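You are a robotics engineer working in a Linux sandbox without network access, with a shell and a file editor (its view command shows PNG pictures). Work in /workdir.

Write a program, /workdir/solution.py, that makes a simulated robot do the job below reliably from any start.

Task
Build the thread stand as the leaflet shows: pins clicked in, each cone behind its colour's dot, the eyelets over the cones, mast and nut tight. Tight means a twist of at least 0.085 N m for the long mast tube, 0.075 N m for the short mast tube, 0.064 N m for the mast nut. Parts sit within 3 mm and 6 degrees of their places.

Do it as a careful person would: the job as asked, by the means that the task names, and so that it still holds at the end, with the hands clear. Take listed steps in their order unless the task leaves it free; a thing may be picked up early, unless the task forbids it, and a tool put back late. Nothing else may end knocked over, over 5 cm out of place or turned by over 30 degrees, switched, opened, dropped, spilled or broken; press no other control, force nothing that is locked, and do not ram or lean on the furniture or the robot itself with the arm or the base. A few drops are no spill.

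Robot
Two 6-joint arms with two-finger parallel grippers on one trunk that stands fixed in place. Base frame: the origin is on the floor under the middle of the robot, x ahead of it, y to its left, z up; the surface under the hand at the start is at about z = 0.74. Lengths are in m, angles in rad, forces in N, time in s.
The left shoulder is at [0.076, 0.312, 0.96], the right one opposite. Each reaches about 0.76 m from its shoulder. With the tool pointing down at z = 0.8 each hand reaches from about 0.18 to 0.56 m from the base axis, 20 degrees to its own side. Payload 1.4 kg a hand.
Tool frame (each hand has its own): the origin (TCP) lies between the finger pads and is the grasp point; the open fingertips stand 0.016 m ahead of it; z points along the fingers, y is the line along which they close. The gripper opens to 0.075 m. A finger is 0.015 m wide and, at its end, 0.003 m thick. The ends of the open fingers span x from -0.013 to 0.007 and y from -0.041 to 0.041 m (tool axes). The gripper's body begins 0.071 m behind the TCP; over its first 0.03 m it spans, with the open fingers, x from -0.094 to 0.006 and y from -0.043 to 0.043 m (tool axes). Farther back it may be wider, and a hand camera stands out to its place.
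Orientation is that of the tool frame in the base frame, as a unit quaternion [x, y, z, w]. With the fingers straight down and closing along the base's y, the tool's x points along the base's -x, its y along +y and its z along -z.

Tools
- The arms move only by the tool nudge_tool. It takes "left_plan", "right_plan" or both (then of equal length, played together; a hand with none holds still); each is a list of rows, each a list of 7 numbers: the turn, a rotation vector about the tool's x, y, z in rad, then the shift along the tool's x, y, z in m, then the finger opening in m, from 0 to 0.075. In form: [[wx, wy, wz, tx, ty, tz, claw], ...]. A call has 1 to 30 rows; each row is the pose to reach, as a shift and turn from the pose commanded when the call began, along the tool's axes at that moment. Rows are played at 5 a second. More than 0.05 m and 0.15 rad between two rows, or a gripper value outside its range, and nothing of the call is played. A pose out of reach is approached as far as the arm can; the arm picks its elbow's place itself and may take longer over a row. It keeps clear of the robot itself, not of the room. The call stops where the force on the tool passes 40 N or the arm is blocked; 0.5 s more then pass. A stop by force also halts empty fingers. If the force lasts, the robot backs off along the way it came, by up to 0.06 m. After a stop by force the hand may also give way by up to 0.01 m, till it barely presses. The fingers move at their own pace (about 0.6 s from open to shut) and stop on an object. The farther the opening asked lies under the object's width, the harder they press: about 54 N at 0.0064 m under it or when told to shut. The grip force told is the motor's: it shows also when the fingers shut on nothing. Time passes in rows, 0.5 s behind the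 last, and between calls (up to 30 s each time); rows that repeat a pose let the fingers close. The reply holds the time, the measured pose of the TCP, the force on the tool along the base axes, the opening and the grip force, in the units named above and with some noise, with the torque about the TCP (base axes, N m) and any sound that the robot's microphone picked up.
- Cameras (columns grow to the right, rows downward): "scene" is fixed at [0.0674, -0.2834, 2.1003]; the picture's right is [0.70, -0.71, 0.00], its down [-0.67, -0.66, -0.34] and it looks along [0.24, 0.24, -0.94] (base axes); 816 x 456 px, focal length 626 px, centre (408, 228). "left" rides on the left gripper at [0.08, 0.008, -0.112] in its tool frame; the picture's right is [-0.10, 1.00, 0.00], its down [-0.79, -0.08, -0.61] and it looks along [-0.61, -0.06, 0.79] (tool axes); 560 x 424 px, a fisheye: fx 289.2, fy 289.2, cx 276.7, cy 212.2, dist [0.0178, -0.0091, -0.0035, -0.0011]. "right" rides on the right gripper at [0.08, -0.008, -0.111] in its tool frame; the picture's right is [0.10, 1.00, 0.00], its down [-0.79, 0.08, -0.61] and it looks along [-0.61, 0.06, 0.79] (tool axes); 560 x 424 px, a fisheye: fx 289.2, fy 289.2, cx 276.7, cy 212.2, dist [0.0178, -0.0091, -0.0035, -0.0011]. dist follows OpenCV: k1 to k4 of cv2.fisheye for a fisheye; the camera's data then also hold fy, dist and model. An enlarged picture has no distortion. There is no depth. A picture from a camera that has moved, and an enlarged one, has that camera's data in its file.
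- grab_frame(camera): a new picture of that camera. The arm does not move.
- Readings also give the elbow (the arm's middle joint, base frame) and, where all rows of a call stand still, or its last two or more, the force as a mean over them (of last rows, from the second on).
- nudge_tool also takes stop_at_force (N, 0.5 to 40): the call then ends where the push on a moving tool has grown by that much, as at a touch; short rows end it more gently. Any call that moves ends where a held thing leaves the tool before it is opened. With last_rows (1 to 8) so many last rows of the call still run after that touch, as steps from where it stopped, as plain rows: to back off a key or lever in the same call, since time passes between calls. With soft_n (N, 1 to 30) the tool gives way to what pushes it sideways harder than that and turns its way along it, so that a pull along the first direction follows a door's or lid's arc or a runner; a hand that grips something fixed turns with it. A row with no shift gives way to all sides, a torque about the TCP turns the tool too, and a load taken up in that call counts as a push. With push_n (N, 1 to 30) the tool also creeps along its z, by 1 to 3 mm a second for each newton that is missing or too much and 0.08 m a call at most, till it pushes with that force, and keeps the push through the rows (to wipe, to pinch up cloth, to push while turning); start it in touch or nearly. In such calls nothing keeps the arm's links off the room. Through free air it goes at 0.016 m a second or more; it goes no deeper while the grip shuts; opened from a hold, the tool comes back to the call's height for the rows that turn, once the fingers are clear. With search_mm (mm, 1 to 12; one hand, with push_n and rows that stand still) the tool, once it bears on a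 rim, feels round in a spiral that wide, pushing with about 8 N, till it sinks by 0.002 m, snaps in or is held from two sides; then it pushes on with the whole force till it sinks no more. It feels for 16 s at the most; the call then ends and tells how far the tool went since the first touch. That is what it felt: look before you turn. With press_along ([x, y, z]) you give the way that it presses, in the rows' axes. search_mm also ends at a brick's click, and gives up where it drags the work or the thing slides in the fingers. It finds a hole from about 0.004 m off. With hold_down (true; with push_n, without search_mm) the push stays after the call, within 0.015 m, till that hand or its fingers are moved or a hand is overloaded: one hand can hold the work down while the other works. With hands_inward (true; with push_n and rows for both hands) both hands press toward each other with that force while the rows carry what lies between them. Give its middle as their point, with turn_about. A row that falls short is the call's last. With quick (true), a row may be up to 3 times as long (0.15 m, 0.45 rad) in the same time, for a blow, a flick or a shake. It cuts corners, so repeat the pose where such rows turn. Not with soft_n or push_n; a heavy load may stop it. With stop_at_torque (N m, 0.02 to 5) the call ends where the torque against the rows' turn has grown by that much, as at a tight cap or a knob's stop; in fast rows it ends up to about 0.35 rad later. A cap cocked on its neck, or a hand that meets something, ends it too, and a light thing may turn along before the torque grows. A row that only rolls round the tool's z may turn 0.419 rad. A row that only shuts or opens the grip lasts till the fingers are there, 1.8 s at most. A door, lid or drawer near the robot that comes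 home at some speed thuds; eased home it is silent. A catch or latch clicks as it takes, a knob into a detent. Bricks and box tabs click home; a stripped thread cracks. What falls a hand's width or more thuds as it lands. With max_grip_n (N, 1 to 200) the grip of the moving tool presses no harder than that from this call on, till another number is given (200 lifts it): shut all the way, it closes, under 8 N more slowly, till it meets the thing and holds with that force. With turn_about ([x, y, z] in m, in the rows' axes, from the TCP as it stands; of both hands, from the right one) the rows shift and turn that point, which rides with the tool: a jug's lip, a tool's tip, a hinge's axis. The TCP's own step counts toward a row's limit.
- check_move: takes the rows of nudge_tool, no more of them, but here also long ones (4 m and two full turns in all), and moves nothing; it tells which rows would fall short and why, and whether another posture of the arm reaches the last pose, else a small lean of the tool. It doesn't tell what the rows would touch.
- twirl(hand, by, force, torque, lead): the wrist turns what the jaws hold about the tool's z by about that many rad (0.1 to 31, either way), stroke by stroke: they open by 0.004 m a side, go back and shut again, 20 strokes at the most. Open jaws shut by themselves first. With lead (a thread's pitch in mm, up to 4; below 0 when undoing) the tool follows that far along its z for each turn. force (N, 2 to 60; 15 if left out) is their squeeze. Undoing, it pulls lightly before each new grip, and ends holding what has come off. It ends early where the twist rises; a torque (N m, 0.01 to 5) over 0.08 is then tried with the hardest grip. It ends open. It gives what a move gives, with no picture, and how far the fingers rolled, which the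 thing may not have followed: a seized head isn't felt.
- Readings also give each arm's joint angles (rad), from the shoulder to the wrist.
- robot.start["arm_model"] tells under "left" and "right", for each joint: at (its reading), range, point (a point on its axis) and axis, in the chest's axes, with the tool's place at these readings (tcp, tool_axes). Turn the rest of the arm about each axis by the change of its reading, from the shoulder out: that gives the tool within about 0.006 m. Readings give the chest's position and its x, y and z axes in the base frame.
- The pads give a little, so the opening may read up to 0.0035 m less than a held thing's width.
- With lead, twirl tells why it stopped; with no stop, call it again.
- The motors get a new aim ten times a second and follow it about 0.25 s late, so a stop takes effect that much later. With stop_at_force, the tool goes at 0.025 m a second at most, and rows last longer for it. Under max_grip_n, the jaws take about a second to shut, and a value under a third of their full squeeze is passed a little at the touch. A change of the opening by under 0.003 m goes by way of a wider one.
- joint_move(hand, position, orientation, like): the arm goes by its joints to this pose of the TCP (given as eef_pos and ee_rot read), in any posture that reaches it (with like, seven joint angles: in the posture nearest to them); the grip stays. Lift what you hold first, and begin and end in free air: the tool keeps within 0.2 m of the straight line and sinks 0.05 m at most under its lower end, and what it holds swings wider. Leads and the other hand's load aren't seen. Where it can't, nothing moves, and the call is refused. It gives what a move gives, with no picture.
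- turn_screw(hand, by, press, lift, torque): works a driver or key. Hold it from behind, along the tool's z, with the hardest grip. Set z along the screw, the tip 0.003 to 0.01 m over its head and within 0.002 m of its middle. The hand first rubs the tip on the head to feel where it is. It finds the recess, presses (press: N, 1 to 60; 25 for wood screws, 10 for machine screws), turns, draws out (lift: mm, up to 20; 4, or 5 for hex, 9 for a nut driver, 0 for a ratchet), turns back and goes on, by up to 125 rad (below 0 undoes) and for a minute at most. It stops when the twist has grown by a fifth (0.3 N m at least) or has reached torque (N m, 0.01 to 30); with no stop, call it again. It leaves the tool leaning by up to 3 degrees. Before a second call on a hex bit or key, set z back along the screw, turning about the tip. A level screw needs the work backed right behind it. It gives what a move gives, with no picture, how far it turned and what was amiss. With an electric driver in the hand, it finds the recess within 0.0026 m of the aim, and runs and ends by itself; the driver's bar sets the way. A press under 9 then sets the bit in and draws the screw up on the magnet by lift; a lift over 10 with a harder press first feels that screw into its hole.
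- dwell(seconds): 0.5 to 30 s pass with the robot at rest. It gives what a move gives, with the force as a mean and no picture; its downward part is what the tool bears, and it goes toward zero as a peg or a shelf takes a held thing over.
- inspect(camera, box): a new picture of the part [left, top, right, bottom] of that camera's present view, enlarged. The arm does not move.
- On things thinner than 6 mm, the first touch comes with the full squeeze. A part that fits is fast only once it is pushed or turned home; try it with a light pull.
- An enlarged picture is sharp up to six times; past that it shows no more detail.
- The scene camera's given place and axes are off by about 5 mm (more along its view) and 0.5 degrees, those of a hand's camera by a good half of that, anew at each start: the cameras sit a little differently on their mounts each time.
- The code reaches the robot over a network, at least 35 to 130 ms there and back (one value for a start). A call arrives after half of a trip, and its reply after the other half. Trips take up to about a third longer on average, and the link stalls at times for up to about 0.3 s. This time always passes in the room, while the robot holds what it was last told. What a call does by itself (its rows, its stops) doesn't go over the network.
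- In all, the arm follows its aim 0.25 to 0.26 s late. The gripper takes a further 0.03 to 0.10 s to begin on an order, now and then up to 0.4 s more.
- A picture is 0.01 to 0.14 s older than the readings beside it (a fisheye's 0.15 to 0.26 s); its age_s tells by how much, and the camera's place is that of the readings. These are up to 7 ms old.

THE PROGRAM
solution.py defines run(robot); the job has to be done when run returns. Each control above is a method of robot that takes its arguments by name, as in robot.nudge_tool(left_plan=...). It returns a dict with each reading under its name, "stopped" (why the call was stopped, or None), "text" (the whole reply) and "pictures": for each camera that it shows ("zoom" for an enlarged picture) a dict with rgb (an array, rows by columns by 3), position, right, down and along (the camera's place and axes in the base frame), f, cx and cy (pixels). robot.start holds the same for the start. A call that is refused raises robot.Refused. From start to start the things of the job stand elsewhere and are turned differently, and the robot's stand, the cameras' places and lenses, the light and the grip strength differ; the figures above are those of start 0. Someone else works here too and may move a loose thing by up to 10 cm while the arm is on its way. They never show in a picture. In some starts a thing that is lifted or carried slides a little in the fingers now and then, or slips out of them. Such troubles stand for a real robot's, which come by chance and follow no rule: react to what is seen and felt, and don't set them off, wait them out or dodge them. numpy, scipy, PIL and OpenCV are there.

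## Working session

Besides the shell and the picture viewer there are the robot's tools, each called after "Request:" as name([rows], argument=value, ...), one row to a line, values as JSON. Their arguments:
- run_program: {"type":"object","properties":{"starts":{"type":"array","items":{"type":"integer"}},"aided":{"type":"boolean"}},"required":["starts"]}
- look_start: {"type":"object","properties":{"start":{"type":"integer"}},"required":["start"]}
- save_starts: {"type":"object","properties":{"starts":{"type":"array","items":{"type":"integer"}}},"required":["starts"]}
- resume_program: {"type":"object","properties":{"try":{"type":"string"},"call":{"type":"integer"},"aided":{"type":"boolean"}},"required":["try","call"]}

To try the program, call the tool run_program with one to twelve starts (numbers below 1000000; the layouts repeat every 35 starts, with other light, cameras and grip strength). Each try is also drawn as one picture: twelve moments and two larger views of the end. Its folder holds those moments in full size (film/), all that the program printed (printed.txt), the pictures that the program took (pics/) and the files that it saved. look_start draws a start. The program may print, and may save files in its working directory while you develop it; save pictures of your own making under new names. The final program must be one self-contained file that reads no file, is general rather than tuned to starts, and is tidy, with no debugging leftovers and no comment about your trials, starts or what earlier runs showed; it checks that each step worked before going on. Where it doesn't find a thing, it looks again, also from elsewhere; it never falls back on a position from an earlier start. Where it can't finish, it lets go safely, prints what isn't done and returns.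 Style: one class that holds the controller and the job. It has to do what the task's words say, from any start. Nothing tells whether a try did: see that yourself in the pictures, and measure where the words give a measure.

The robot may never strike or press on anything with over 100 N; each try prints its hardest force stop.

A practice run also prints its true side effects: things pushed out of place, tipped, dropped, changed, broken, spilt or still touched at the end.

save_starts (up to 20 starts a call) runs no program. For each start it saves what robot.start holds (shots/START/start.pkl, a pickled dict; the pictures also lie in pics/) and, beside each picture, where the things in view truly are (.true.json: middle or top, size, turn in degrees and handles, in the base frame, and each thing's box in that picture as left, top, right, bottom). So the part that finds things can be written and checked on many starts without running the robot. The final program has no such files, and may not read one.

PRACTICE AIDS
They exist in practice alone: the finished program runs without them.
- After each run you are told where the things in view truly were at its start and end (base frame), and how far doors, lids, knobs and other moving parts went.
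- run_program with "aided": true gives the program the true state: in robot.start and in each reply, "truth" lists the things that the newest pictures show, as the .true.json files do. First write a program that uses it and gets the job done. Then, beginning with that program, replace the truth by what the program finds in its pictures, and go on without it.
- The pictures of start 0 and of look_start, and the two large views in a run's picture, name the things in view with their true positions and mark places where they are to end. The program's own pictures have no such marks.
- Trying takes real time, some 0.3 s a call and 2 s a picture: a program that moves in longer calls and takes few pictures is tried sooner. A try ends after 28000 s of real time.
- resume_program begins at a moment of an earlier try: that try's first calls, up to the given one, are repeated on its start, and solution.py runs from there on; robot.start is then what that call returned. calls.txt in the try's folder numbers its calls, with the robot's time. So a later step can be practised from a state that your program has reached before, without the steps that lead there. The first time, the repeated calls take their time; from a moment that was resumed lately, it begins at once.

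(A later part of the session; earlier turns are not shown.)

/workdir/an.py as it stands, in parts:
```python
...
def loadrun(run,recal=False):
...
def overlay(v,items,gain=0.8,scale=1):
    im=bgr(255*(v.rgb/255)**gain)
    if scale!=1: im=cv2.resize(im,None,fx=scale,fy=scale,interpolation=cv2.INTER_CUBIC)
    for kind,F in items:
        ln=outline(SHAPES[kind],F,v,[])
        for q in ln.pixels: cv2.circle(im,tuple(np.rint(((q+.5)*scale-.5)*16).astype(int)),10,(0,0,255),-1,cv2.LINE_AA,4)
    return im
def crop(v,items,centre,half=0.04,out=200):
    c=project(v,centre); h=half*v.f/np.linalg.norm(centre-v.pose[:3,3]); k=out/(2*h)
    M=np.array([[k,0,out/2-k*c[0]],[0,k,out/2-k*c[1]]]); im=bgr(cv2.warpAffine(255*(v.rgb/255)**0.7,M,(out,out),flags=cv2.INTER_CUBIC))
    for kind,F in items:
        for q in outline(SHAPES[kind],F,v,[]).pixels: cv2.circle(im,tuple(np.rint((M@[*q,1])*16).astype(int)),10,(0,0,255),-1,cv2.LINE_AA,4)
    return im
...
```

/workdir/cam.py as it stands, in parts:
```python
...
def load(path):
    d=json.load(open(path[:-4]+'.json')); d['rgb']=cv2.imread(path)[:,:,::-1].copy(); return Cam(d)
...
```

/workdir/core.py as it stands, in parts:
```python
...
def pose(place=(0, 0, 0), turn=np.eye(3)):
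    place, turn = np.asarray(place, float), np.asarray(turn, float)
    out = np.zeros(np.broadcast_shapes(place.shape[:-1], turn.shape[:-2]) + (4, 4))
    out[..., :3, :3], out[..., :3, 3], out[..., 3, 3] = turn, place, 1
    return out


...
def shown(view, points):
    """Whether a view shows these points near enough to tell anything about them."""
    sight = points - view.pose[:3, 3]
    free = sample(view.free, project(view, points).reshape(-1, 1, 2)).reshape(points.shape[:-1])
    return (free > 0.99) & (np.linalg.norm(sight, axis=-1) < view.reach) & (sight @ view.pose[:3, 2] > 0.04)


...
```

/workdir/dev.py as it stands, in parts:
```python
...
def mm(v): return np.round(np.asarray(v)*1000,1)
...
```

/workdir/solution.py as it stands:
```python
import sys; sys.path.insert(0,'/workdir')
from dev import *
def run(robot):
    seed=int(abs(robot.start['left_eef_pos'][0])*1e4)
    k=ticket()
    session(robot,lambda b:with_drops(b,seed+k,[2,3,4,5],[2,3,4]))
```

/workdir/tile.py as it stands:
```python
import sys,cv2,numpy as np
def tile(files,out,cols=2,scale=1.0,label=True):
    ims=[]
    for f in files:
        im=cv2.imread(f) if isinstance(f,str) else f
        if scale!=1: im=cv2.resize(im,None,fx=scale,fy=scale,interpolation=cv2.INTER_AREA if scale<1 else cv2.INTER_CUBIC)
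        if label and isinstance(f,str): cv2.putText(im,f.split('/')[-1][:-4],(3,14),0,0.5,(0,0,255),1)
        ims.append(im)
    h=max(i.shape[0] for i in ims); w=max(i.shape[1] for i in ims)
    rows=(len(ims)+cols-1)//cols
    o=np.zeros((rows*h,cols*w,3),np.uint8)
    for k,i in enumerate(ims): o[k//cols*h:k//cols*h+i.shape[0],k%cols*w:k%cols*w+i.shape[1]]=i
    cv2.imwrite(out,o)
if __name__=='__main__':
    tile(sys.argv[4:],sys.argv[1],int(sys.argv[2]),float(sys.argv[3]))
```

```bash
cd /workdir; cp /tmp/final_032.py solution.py; cat > /tmp/sum.sh <<'E'
grep -vE "^\s+(feed|stroke|marks|guide|press|watch|second|peek|held)|CHECKPOINT|hover|heard|plate|trunk|seen|Looking" $1/out.txt | awk '/cand/{c=$0; next} /closer/{ if ($0 ~ / 0\.(2[5-9]|[3-9])[0-9]* TRUE/ && $0 !~ /-0\.[0-9]+ TRUE/) {print $0} else n++; next} /PECK/{p++; next} {if(n) print "   ("n" dismissed)"; if(p) print "   ("p" pecks)"; n=0;p=0; print}' | cut -c1-150
E
for n in 493 501 512; do echo == $n; bash /tmp/sum.sh runs/034_start$n | grep -v "shut 6"; done; grep -c PECK runs/034_*/out.txt; grep TOUCH runs/034_*/out.txt
```

```text
== 493
pin t 119.6 call 68 left lean 52 1.4 [] 
  pick left at [ 55.  252.  -16.5] axis [-0. -0.  1.] fit [ 1.2 -1.5 -0.8] 0.49 107
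DROP (18, 6) call 79
The pin has slipped out of the hand.
    closer ['right'] 3 [-186.5   -4.1  -12.5] 90 0.34 TRUE [191.5 184.1  44.5] tilt 0 yaw -90
    closer ['left'] 3 [ 67.1 123.6 -11.6] 93 0.29 TRUE [-0.1  0.4 -0.4] tilt 92 yaw 168
   (14 dismissed)
pin t 343.4 call 207 left lean 52 1.4 [] 
  pick left at [  5.  228.  -16.5] axis [-0. -0.  1.] fit [ 1.7 -1.1 -0.8] 0.58 106
DONE pin
pin t 396.1 call 248 left lean 45 1.2 [] 
  pick left at [ 55.  204.  -16.5] axis [0. 0. 1.] fit [ 1.6 -1.  -1.5] 0.52 102
DROP (9, 3) call 260
The pin has slipped out of the hand.
    closer ['right'] 3 [ 79.4 128.3 -19.3] 92 0.39 TRUE [ 0.6 -3.3  7.3] tilt 92 yaw -176
    closer ['right'] 3 [ 49.6 123.6   4.3] 90 0.35 TRUE [-1.6 -1.6 -0.3] tilt 90 yaw -1
    closer ['right'] 3 [ 47.3 122.2   3.7] 90 0.50 TRUE [ 0.7 -0.2  0.3] tilt 90 yaw -1
   (1 dismissed)
pin t 480.0 call 312 left lean 45 1.2 [] 
  pick left at [  5.  180.  -16.5] axis [ 0. -0.  1.] fit [ 1.5  0.3 -0.1] 0.73 103
DONE pin
pin t 530.2 call 350 left lean 135 10.9 [array([-144.3,  365.7,  -20.8])] 
  pick left at [ 47.3 170.7   1.8] axis [ 0.   -1.    0.04] fit [ 3.  -1.5 -0.1] 0.72 39
  shut 0.0 43.4 [ 2.6 -1.5 -0.6] trim [ 1.3  0.3 -0.9] TRUE [ 30.2   4.3 -16. ] tilt 92 yaw -176
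    closer ['left'] 3 [ 79.1 123.6 -13.3] 92 0.36 TRUE [0.9 1.4 1.3] tilt 92 yaw -176
    closer ['left'] 3 [ 10.4 162.3  -4. ] 78 0.49 TRUE [-1.4  0.7  0. ] tilt 79 yaw -37
pin t 609.5 call 398 left lean 75 4.4 [] 
  pick left at [ 45.2 195.1 -11.1] axis [-0.72 -0.68  0.17] fit [ 0.8  1.6 -0.6] 0.71 108
DROP (18, 3) call 409
The pin has slipped out of the hand.
    closer ['left'] 3 [-25.8 181.7 -11.7] 91 0.56 TRUE [-1.2 -0.7 -0.3] tilt 92 yaw -53
pin t 674.1 call 436 left lean 45 6.0 [] 
  pick left at [  9.  215.4  -9.8] axis [-0.72 -0.69 -0.04] fit [ 0.6 -0.5 -0.3] 0.72 48
   (3 pecks)
DONE pin
Stopped no grip reaches the pin and its seat
== 501
pin t 135.3 call 72 left lean 45 1.3 [] 
  pick left at [ 55.  252.  -16.5] axis [0. 0. 1.] fit [ 1.7 -0.3 -0.8] 0.43 103
DROP (18, 2) call 84
The pin has slipped out of the hand.
    closer ['left'] 3 [ 57.6 252.4  32.1] 0 0.61 TRUE [-2.6 -0.4 -0.1] tilt 0 yaw -87
   (7 dismissed)
pin t 287.3 call 182 left lean 45 1.3 [] 
  pick left at [ 57.3 252.3 -16.4] axis [0.01 0.   1.  ] fit [-0.8  0.4 -0.2] 0.44 103
DONE pin
pin t 332.0 call 220 left lean 45 1.2 [] 
  pick left at [  5.  228.  -16.5] axis [0. 0. 1.] fit [ 1.7  0.2 -0.6] 0.59 105
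DROP (14, 5) call 233
The pin has slipped out of the hand.
    closer ['right'] 3 [ 32.8 156.8  -2.1] 75 0.30 TRUE [-0.8 -0.8  0.1] tilt 76 yaw -156
    closer ['left'] 3 [-136.4  324.1  -16.3] 89 0.36 TRUE [ 141.4 -144.1   48.3] tilt 0 yaw -90
   (7 dismissed)
pin t 533.4 call 355 left lean 45 1.2 [] 
  pick left at [ 55.  204.  -16.5] axis [0. 0. 1.] fit [ 1.   0.9 -0.5] 0.45 104
DONE pin
pin t 576.3 call 393 left lean 45 1.1 [] 
  pick left at [  5.  180.  -16.5] axis [ 0. -0.  1.] fit [ 1.5  1.2 -0.1] 0.69 104
DROP (7, 2) call 406
The pin has slipped out of the hand.
    closer ['right'] 3 [-1.8 67.8  6.2] 92 0.60 TRUE [-0.2 -0.8 -0.2] tilt 92 yaw 22
pin t 629.2 call 431 left lean 112 10.5 [array([-158.5,  445. ,  -20.8])] 
  pick left at [  3.7 116.    8.1] axis [-0.11 -0.99 -0.04] fit [ 2.2 -1.1 -1.4] 0.49 92
   !! call 453 left hand out of reach, approached as far as the arm can: row 6 (row 6: the arm would meet the robot's body; short by 0.012 m and 0.0 r
    closer ['left'] 3 [-109.3  448.3  -24.6] 92 0.52 TRUE [-1.7 -3.3  1.6] tilt 92 yaw -102
pin t 687.6 call 475 left lean 66 4.3 [] 
  pick left at [-157.7  447.8  -20.8] axis [ 1.    0.01 -0.04] fit [-0.2 -0.4  0.2] 0.77 107
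DONE pin
pin t 735.4 call 513 left lean 90 12.7 [array([ 25. , 351.5, -20.9])] 
  pick left at [-87.9 324.  -16.8] axis [-1.    0.    0.01] fit [ 2.5 -3.3  0.7] 0.64 91
   !! call 522 t 749.1 stopped in row 1 (left hand): the force on the tool passed its limit at 40 N (the readings are from after the stop); the comman
  shut 0.0 0.1 [-0.4 -0.2  3.2] trim [ 0.3 -3.6  1. ] TRUE [ 165.9 -164.8   13.7] tilt 76 yaw -156
    closer ['left'] 3 [-136.6  321.7  -19.5] 89 0.41 TRUE [ 168.6 -165.7   17.5] tilt 76 yaw -156
   (2 dismissed)
pin t 790.0 call 550 left lean 38 2.0 [array([10., 85.,  0.])] 
  pick left at [-82.  313.  -17.8] axis [0. 0. 1.] fit [1.2 1.5 1.3] 0.64 67
  shut 32.8 27.9 [0.8 0.3 0.8] trim [ 0.  -0.3  1. ] TRUE [-0.5 -1.2 -0.3] tilt 0 yaw 163
pin t 822.5 call 573 left lean 25 7.0 [array([ 25., 460., -29.])] 
   !! call 574 left hand out of reach, approached as far as the arm can: row 5 (row 5: the arm would meet the robot's body; short by 0.004 m and 0.0 r
pin t 830.1 call 577 left lean 25 8.6 [array([ 25., 460., -29.])] 
   !! call 578 left hand out of reach, approached as far as the arm can: row 5 (row 5: the arm would meet the robot's body; short by 0.012 m and 0.017
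pin t 837.7 call 581 left lean 45 41.5 [array([-95., 475., -29.])] 
  pick left at [-204.5  315.   -22.9] axis [-0.33  0.    0.95] fit [ 2.2  0.5 -0.3] 0.44 59
  shut 33.5 27.2 [-0.5 -0.4 -0.7] trim [-4.1  0.8 -2.8] TRUE [-1.6 -0.5  0.2] tilt 20 yaw 122
pin t 874.3 call 605 left lean 120 50.1 [array([-35. , 351.5, -20.9])] 
  pick left at [-88.1 321.9 -19.6] axis [-1. -0.  0.] fit [-1.8 -3.1 -1.4] 0.69 103
  shut 0.0 44.0 [-6.3  1.   6.2] trim [  1.6   1.7 -10.5] TRUE [ 170.4 -163.4   18.2] tilt 76 yaw -156
    closer ['left'] 3 [-186.3  272.6  -34.1] 91 0.34 TRUE [ 218.3 -116.6   32.1] tilt 76 yaw -156
    closer ['left'] 3 [ 34.5 156.5  -3.5] 76 0.52 TRUE [-2.5 -0.5  1.5] tilt 76 yaw -156
   (6 dismissed)
pin t 1060.6 call 742 left lean 75 4.3 [] 
  pick left at [ 21.8 201.7 -13.5] axis [ 0.26 -0.93  0.25] fit [-0.4  0.8  0.4] 0.67 107
DONE pin
== 512
pin t 131.8 call 68 left lean 45 1.3 [] 
  pick left at [ 55.  252.  -16.5] axis [0. 0. 1.] fit [ 1.5 -3.4 -1.5] 0.41 103
DROP (17, 6) call 79
The pin has slipped out of the hand.
    closer ['left'] 3 [145.8 114.6 -28.9] 91 0.49 TRUE [ 1.2 -1.6  5.9] tilt 92 yaw 166
   (8 dismissed)
pin t 342.8 call 193 left lean 45 1.3 [] 
  pick left at [  5.  228.  -16.5] axis [0. 0. 1.] fit [ 1.  -0.5 -1.6] 0.53 105
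DONE pin
pin t 393.0 call 232 left lean 45 1.2 [] 
  pick left at [ 55.  204.  -16.5] axis [ 0. -0.  1.] fit [ 1.2 -0.2  1. ] 0.5 103
DROP (10, 4) call 243
The pin has slipped out of the hand.
    closer ['left'] 3 [ 0.2 -1.5  7.5] 91 0.48 TRUE [ 0.8  0.5 -1.5] tilt 92 yaw -16
pin t 448.4 call 268 left lean 112 10.8 [array([-84.3, 365.7, -20.8])] 
  pick left at [18.6 43.3  8.2] axis [-0.38 -0.92 -0.04] fit [ 1.9 -1.4 -1.2] 0.62 79
    closer ['left'] 3 [-50.8 402.1 -22.5] 92 0.31 TRUE [ 0.8 -2.1 -0.5] tilt 92 yaw 147
pin t 528.1 call 315 left lean 45 1.2 [] 
  pick left at [  5.  180.  -16.5] axis [ 0. -0.  1.] fit [ 1.1  0.9 -0.3] 0.7 103
DONE pin
pin t 575.5 call 353 left lean 58 4.2 [] 
  pick left at [-85.3 368.2 -20.8] axis [ 0.71  0.7  -0.04] fit [-1.   0.9 -0.9] 0.64 106
DROP (18, 2) call 365
The pin has slipped out of the hand.
    closer ['left'] 3 [143.1 113.3 -23.2] 92 0.25 TRUE [ 3.9 -0.3  0.2] tilt 92 yaw 166
    closer ['left'] 3 [145.9 112.9 -26.9] 91 0.45 TRUE [1.1 0.1 3.9] tilt 92 yaw 166
    closer ['left'] 3 [-32.1 376.9 -23.2] 92 0.42 TRUE [ 0.1 -1.9  0.2] tilt 92 yaw 128
   (5 dismissed)
pin t 773.0 call 483 left lean 66 4.3 [] 
  pick left at [-70.2 346.9 -20.8] axis [ 0.78  0.62 -0.04] fit [-0.6  1.3  0.3] 0.64 102
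   (10 pecks)
   !! call 608 t 922.1 stopped in row 2 (left hand): the held thing left the tool; the commanded pose is now the measured one
The pin has slipped out of the hand.
    closer ['right'] 3 [15.  -9.9  5.1] 92 0.55 TRUE [-1.  -0.1  0.9] tilt 92 yaw 10
pin t 959.2 call 632 left lean 135 11.3 [array([-50. , 351.5, -20.9])] 
  pick left at [ 7.1 37.9  8.1] axis [ 0.16 -0.99 -0.04] fit [ 0.7 -2.  -1.7] 0.48 49
   !! call 671 left hand out of reach, approached as far as the arm can: row 1 (row 1: the arm would meet the robot's body; short by 0.005 m and 0.14 
   !! call 672 left hand out of reach, approached as far as the arm can: row 1 (row 1: the arm would meet the robot's body; short by 0.006 m and 0.14 
   !! call 676 left hand out of reach, approached as far as the arm can: row 1 (row 1: the arm would meet the robot's body; short by 0.005 m and 0.122
   !! call 677 left hand out of reach, approached as far as the arm can: row 1 (row 1: the arm would meet the robot's body; short by 0.006 m and 0.122
   !! call 678 left hand out of reach, approached as far as the arm can: row 2 (row 2: the arm would meet the robot's body; short by 0.003 m and 0.0 r
    closer ['left'] 3 [-196.5  288.3   30.7] 2 0.78 TRUE [144.5 111.7 -53.7] tilt 92 yaw -179
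    closer ['left'] 3 [-51.1 402.  -24.6] 91 0.43 TRUE [-0.9 -2.   1.6] tilt 92 yaw -179
pin t 1040.1 call 692 left lean 66 4.2 [] 
  pick left at [-51.8 353.5 -20.8] axis [ 0.01  1.   -0.04] fit [-3.   2.7  3.8] 0.71 102
    closer ['left'] 3 [-184.5   47.1   41.7] 4 0.25 TRUE [183.5 -80.1  -3.7] tilt 1 yaw -90
    closer ['left'] 3 [-66.4 204.2 -12.3] 93 0.55 TRUE [-1.6 -0.2  0.3] tilt 92 yaw 90
   (14 pecks)
pin t 1335.7 call 929 left lean 75 4.6 [] 
  pick left at [-114.8  205.3   -9.8] axis [ 1.   -0.02 -0.04] fit [-0.3  0.2 -1.9] 0.77 107
DONE pin
Stopped no grip reaches the pin and its seat
runs/034_start492/out.txt:0
runs/034_start493/out.txt:3
runs/034_start501/out.txt:0
runs/034_start506/out.txt:5
runs/034_start512/out.txt:24
runs/034_start519/out.txt:0
```

```bash
cd /workdir; cat > /tmp/v.py <<'E'
import sys; sys.path.insert(0,'/workdir')
from an import *
ims=[]
for run,lo,hi in (('034_start501',514,517),('034_start493',1000,1000)):
    b,V,L=loadrun(run)
    for i,v in enumerate(V):
        if lo<=v.n<=hi: ims.append(cv2.resize(overlay(v,[]),(400,400)))
for run,P in (('034_start493',[0.08,0.125,-0.012]),('034_start512',[0.146,0.114,-0.025])):
    b,V,L=loadrun(run); P=np.array(P)
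    c=[v for v in V[30:] if v.whole and shown(v,P[None])[0]]
    v=min(c,key=lambda v:np.linalg.norm(v.pose[:3,3]-P)); ims.append(crop(v,[],P,0.11,400))
    print(run,[l for l in open(f'runs/{run}/out.txt') if 'leaflet' in l][:1], mm(pickle.load(open(f'runs/{run}/e0.pkl','rb'))['leaflet'][:2]))
cv2.imwrite('/tmp/v.png',np.hstack(ims))
E
python /tmp/v.py
```

```text
034_start493 [] [[ 147.2 -339.9  -29. ]
 [ 120.8   99.3  -29. ]]
034_start512 [] [[ 176.9 -276.   -29. ]
 [ 157.1  163.6  -29. ]]
```

View /tmp/v.png

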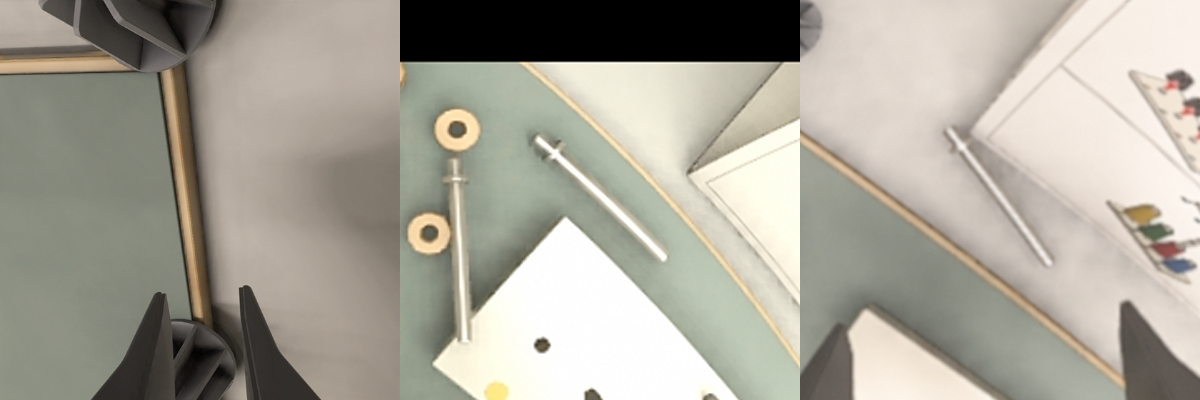

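```bash
cd /workdir; ls; grep -n "def fit_fallen" -A48 src/d_finding.py; grep -n "BOARD\|RIM" src/*.py | head -40
```

```text
__pycache__
an.py
build.sh
cam.py
core.py
dev.py
dry.py
dry2.py
ed.py
exp.py
fake.py
final.py
g1.py
k1.py
kin.py
marks.py
mont.py
old_m_class.py
pics
release.py
runs
shots
solution.py
src
start0
tab.py
tile.py
v1.py
v2.py
323:def fit_fallen(shape, frame, wide_sights, sights):
324-    """Fits a fallen rod, on the ground or propped on something: first the line that it lies in, then its ends, either way round."""
325-    across, steps, fits = unit(np.cross(UP, frame[:3, 2])), np.arange(-0.04, 0.04, 0.001), []
326-    for aside in (None, -0.006, 0, 0.006)[:4 if lies(frame) else 1]:
327-        put = np.array if aside is None else functools.partial(lying, shape)
328-        moves = slides(0.005, 0.005, 0.004) + tilts(0.07, 0.07) if aside is None else [[*0.003 * across, 0, 0, 0]]
329-        line = shifted(frame, (aside or 0) * across)
330-        for size in (1, 0.5):
331-            line = fit_shape(shape, put(line), wide_sights, size * np.array(moves + tilts(0, 0, 0.09))).frame
332-        ways = [put(line), put(upended(shape, line))]
333-        scores = np.array([end_scores(shape, way, sights, steps) for way in ways])
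334-        way, step = np.unravel_index(scores.argmax(), scores.shape)
335-        fits.append(fit_views(shape, put(ways[way] @ pose(steps[step] * UP)), sights, slides(0.001, 0.001, 0.001) + tilts(0.02, 0.02, 0.02)))
336-        fits[-1].share += scores.max() - 0.6
337-    return max(fits, key=lambda fit: fit.share)
338-
339-
340-def find_arm(views, cells, known, fallen):
341-    """The likeliest poses of the guide arm, from the colours of its eyelets and the outline of its bar.
342-    Unless it has fallen, it lies level on its rests."""
343-    views, lines, found = [without(view, known) for view in views], [], []
344-    levels = cells + np.outer(np.arange(0.003, 0.04, 0.006), UP)[:, None] if fallen else [cells[cells[:, 2] < 0] + 0.015 * UP]
345-    points = np.vstack(levels)
346-    off_dots = cdist(points, MARKS[:4]).min(axis=1) > 0.011
347-    spots_of = [points[peaks(points, off_dots * np.concatenate([blob_votes(views, colour, level, 0.004, 0.012) for level in levels]), 0.025, 0.05, 4)]
348-                for colour in COLOURS]
349-    for a, b in ((0, 3), (0, 2), (1, 3), (1, 2), (0, 1), (2, 3)):
350-        for one, two in itertools.product(spots_of[a], spots_of[b]):
351-            way = (one - two) / (EYELETS[a] - EYELETS[b])[1]
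352-            line = pose(one - way * EYELETS[a, 1], about(2, np.arctan2(-way[0], way[1])) @ about(0, np.arcsin(unit(way)[2])))
353-            if abs(np.linalg.norm(way) - 1) < 0.1 and abs(way[2]) < 0.45 and all(max(np.divide(apart(line, old), (0.008, 0.1))) > 1 for old in lines):
354-                lines.append(line)
355-    lines.sort(key=lambda line: sum(np.linalg.norm(spots - carry(line, hole), axis=1).min(initial=0.015) for spots, hole in zip(spots_of, HOLES)))
356-    for line, roll in itertools.product(lines[:4], (0, -0.22, 0.22, -0.44, 0.44) if fallen else (0,)):
357-        frame = line @ pose(turn=about(1, roll)) @ pose(-EYELETS.mean(axis=0))
358-        fit = fit_shape(SHAPES['arm'], frame, [(view, []) for view in nearest_views(views, frame[:3, 3], 5)],
359-                        slides(0.003, 0.003, 0.005) + tilts(0.05 * fallen, 0.05 * fallen, 0.04))
360-        found.append(Record(frame=fit.frame, score=fit.share))
361-    return found
362-
363-
364-def find_leaflet(views):
365-    """The pose of the leaflet's lower edge, from the line of shadow under it; None where that does not show."""
366-    xs, ys = np.arange(0.1, 0.3, 0.002), np.arange(-0.42, 0.42, 0.004)
367-    points = np.stack(np.meshgrid(xs, ys, [TABLE]), axis=-1).reshape(-1, 3)
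368-
369-    def measure(view, rows):
370-        light = sample(layer(view, 'light'), project(view, points[rows, None] + np.outer([0, -0.009, 0.006], [1, 0, 0])))
371-        return np.clip((light[:, 1:].min(axis=1) - light[:, 0]) / 0.06, 0, 1), 1
src/c_shapes.py:97:BOARD, TABLE = -0.018, -0.029
src/c_shapes.py:111:    return np.where((np.abs(x - 0.005) < 0.053) & (y < 0.136), 0, np.where((np.abs(x + 0.04) < 0.15) & (y < 0.32), BOARD, TABLE))
src/m_class.py:512:                self.fixtures.append(carry(part.frame, [*place, 0]) * [1, 1, 0] + BOARD * UP + SHAPES['rest'].cloud)
```

```bash
cd /workdir; sed -n 90,125p src/c_shapes.py; sed -n 270,337p src/d_finding.py; grep -n "fit_fallen" src/*.py
```

```text
def outside(solids, points):
    """How far points lie outside the nearest of some solids (negative: inside)."""
    heights = solids[..., :3] @ points.reshape(-1, 3).T + solids[..., 3:]
    return heights.max(axis=1).min(axis=0).reshape(points.shape[:-1])


BOARD, TABLE = -0.018, -0.029
BENCH = shape_of(block((-190, 110), (-320, 320), (-29, -18)), block((-48, 58), (-136, 136), (-18, 0)))
GROUND = np.vstack([BENCH.solids, [faces_of(block((-900, 900), (-900, 900), (-200, -29))[0])]])
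WALL = faces_of(block((-900, 900), (630, 900), (-200, 900))[0])
ANY_LEAFLET = np.array([(x + z / 2, y, z) for x in (150, 500) for y in (-330, 320) for z in (-29, 260)])
LEAFLET = np.array([(x, y, z) for x, z in ((-5, 0), (152, 260), (200, 260), (200, 0)) for y in (-220, 220)], float)
UNSEEN = faces_of(block((-240, 200), (-600, 600), (-200, 113))[0])
TRUNK = shape_of(block((-300, 165), (-450, 450), (800, 862)), *(turned([(862, 42), (1000, 42)], (60, y)) for y in (-300, 300)), shade=1)
TRUNK.lengths[TRUNK.points[:, 0] < 0.1649] = 0


def ground_at(places):
    """The height of the plate, the board or the table under some places."""
    x, y = np.asarray(places)[..., 0], np.abs(np.asarray(places)[..., 1])
    return np.where((np.abs(x - 0.005) < 0.053) & (y < 0.136), 0, np.where((np.abs(x + 0.04) < 0.15) & (y < 0.32), BOARD, TABLE))


def table_cells(step, middle=(0, 0), radius=1.0):
    """A grid of places on the ground, over the part of the table that the hands work on."""
    places = np.mgrid[-0.23:0.171:step, -0.44:0.481:step].reshape(2, -1).T
    places = places[np.linalg.norm(places - middle[:2], axis=1) < radius]
    return np.c_[places, ground_at(places)]


def wedge(*sections):
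    """The corners of a piece of a finger, from sections given as (z, back edge, thickness)."""
    return np.array([(x, y, z) for z, back, thick in sections for x in (7, back) for y in (0, thick)], float)


    """The likeliest poses of cones of a colour, or of dark holders or nuts."""
    shape = SHAPES[kind]
    radius, points = shape.corners[:, 0].max(), cells + 0.4 * shape.height * UP
    votes = blob_votes([without(view, known) for view in views], name, points, 0.35 * radius, max(1.5 * radius, 0.6 * shape.height))
    return [one for k in peaks(points, votes, 1.8 * radius, 0.3, most)
            for one in blob_poses(shape, name, [without(view, known, points[k]) for view in nearest_views(views, points[k], 8)], points[k])]


def find_rods(kind, views, earlier, cells, known, most):
    """The likeliest poses of pins or tubes that stand on the ground, or on top of a rest, where earlier views showed nothing like them."""
    shape, found, feet = SHAPES[kind], [], np.vstack([cells, cells + 0.012 * UP])
    votes = standing_scores(shape, [without(view, known) for view in views], pose(feet)) - standing_scores(shape, earlier, pose(feet))
    for k in peaks(feet * [1, 1, 0], votes * np.repeat([1, 0.8], len(cells)), 0.012, 0.2, most):
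        near = [without(view, known, feet[k]) for view in nearest_views(views, feet[k] + shape.middle, 8)]
        score = functools.partial(standing_scores, shape, near)
        rod = improve(shape, score, feet[k] + shape.middle, UP, 0.003, 0, resting if k < len(cells) else floating)
        fit = fit_shape(shape, rod.frame, [(view, []) for view in near], slides(0.0015, 0.0015, 0.001) + tilts(0.015, 0.015))
        found.append(Record(frame=fit.frame, score=0.9 * np.sqrt(rod.score * fit.share)))
    return found


def find_fallen(kind, views, earlier, cells, known):
    """The likeliest poses of a pin or tube that has fallen. What earlier views showed there too is no such thing."""
    shape, found = SHAPES[kind], []
    views = [without(view, known) for view in views]
    levels = np.array_split(np.vstack([cells + (shape.shaft[1] + height) * UP for height in np.arange(0, 0.06, 0.008)]), 8)
    frames = [floating(shape, points, edge_axes(views, points)) for points in levels]
    votes = np.concatenate([fallen_scores(shape, views, some) - fallen_scores(shape, earlier, some) for some in frames])
    points, frames = np.vstack(levels), np.vstack(frames)
    for k in peaks(points, votes, 0.025, 0.1, 8):
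        now, before = (functools.partial(fallen_scores, shape, nearest_views(some, points[k], 8)) for some in (views, earlier))
        rod = improve(shape, now, points[k], frames[k, :3, 2], 0.004, 0.07, floating)
        rod = improve(shape, now, carry(rod.frame, shape.middle), rod.frame[:3, 2], 0.002, 0.04, floating)
        old = improve(shape, before, carry(rod.frame, shape.middle), rod.frame[:3, 2], 0.0005, 0.01, floating)
        found.append(Record(frame=rod.frame, score=0.26 + 0.2 * (rod.score - old.score)))
    return found


def end_scores(shape, frame, sights, steps):
    """How well a rod's ends show in enlarged pictures, for each of some steps along its axis."""
    scores, total = np.zeros(len(steps)), 10.0
    for view, screens in sights:
        seen = fit_shape(shape, frame, [(view, screens)], [[*0.001 * frame[:3, k], 0, 0, 0] for k in (0, 1)]).frame
        line = outline(shape, seen, view, [])
        ends = np.abs(carry(inverse(seen), line.points)[:, 2] - 0.006 - shape.shaft[0] / 2) > shape.shaft[0] / 2 - 0.009
        if ends.any():
            pixels, normals = project(view, line.points[ends] + np.outer(steps, seen[:3, 2])[:, None]), line.normals[ends]
            hits = edge_strength(view, pixels.reshape(-1, 2), np.tile(normals, (len(steps), 1)), 4, 0)[:, 6:11].max(axis=1)
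            weights = line.weights[ends] * (0.5 + np.abs((unit(pixels[1] - pixels[0]) * normals).sum(axis=1)))
            scores, total = scores + maximum_filter1d(hits.reshape(len(steps), -1) @ weights, 3), total + weights.sum()
    return scores / total


def fit_fallen(shape, frame, wide_sights, sights):
    """Fits a fallen rod, on the ground or propped on something: first the line that it lies in, then its ends, either way round."""
    across, steps, fits = unit(np.cross(UP, frame[:3, 2])), np.arange(-0.04, 0.04, 0.001), []
    for aside in (None, -0.006, 0, 0.006)[:4 if lies(frame) else 1]:
        put = np.array if aside is None else functools.partial(lying, shape)
        moves = slides(0.005, 0.005, 0.004) + tilts(0.07, 0.07) if aside is None else [[*0.003 * across, 0, 0, 0]]
        line = shifted(frame, (aside or 0) * across)
        for size in (1, 0.5):
            line = fit_shape(shape, put(line), wide_sights, size * np.array(moves + tilts(0, 0, 0.09))).frame
        ways = [put(line), put(upended(shape, line))]
        scores = np.array([end_scores(shape, way, sights, steps) for way in ways])
        way, step = np.unravel_index(scores.argmax(), scores.shape)
        fits.append(fit_views(shape, put(ways[way] @ pose(steps[step] * UP)), sights, slides(0.001, 0.001, 0.001) + tilts(0.02, 0.02, 0.02)))
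        fits[-1].share += scores.max() - 0.6
    return max(fits, key=lambda fit: fit.share)
src/d_finding.py:323:def fit_fallen(shape, frame, wide_sights, sights):
src/m_class.py:541:            best = fit_fallen(shape, frame, [(view, screens) for view, (_, screens) in zip(views, sights)], sights)
```

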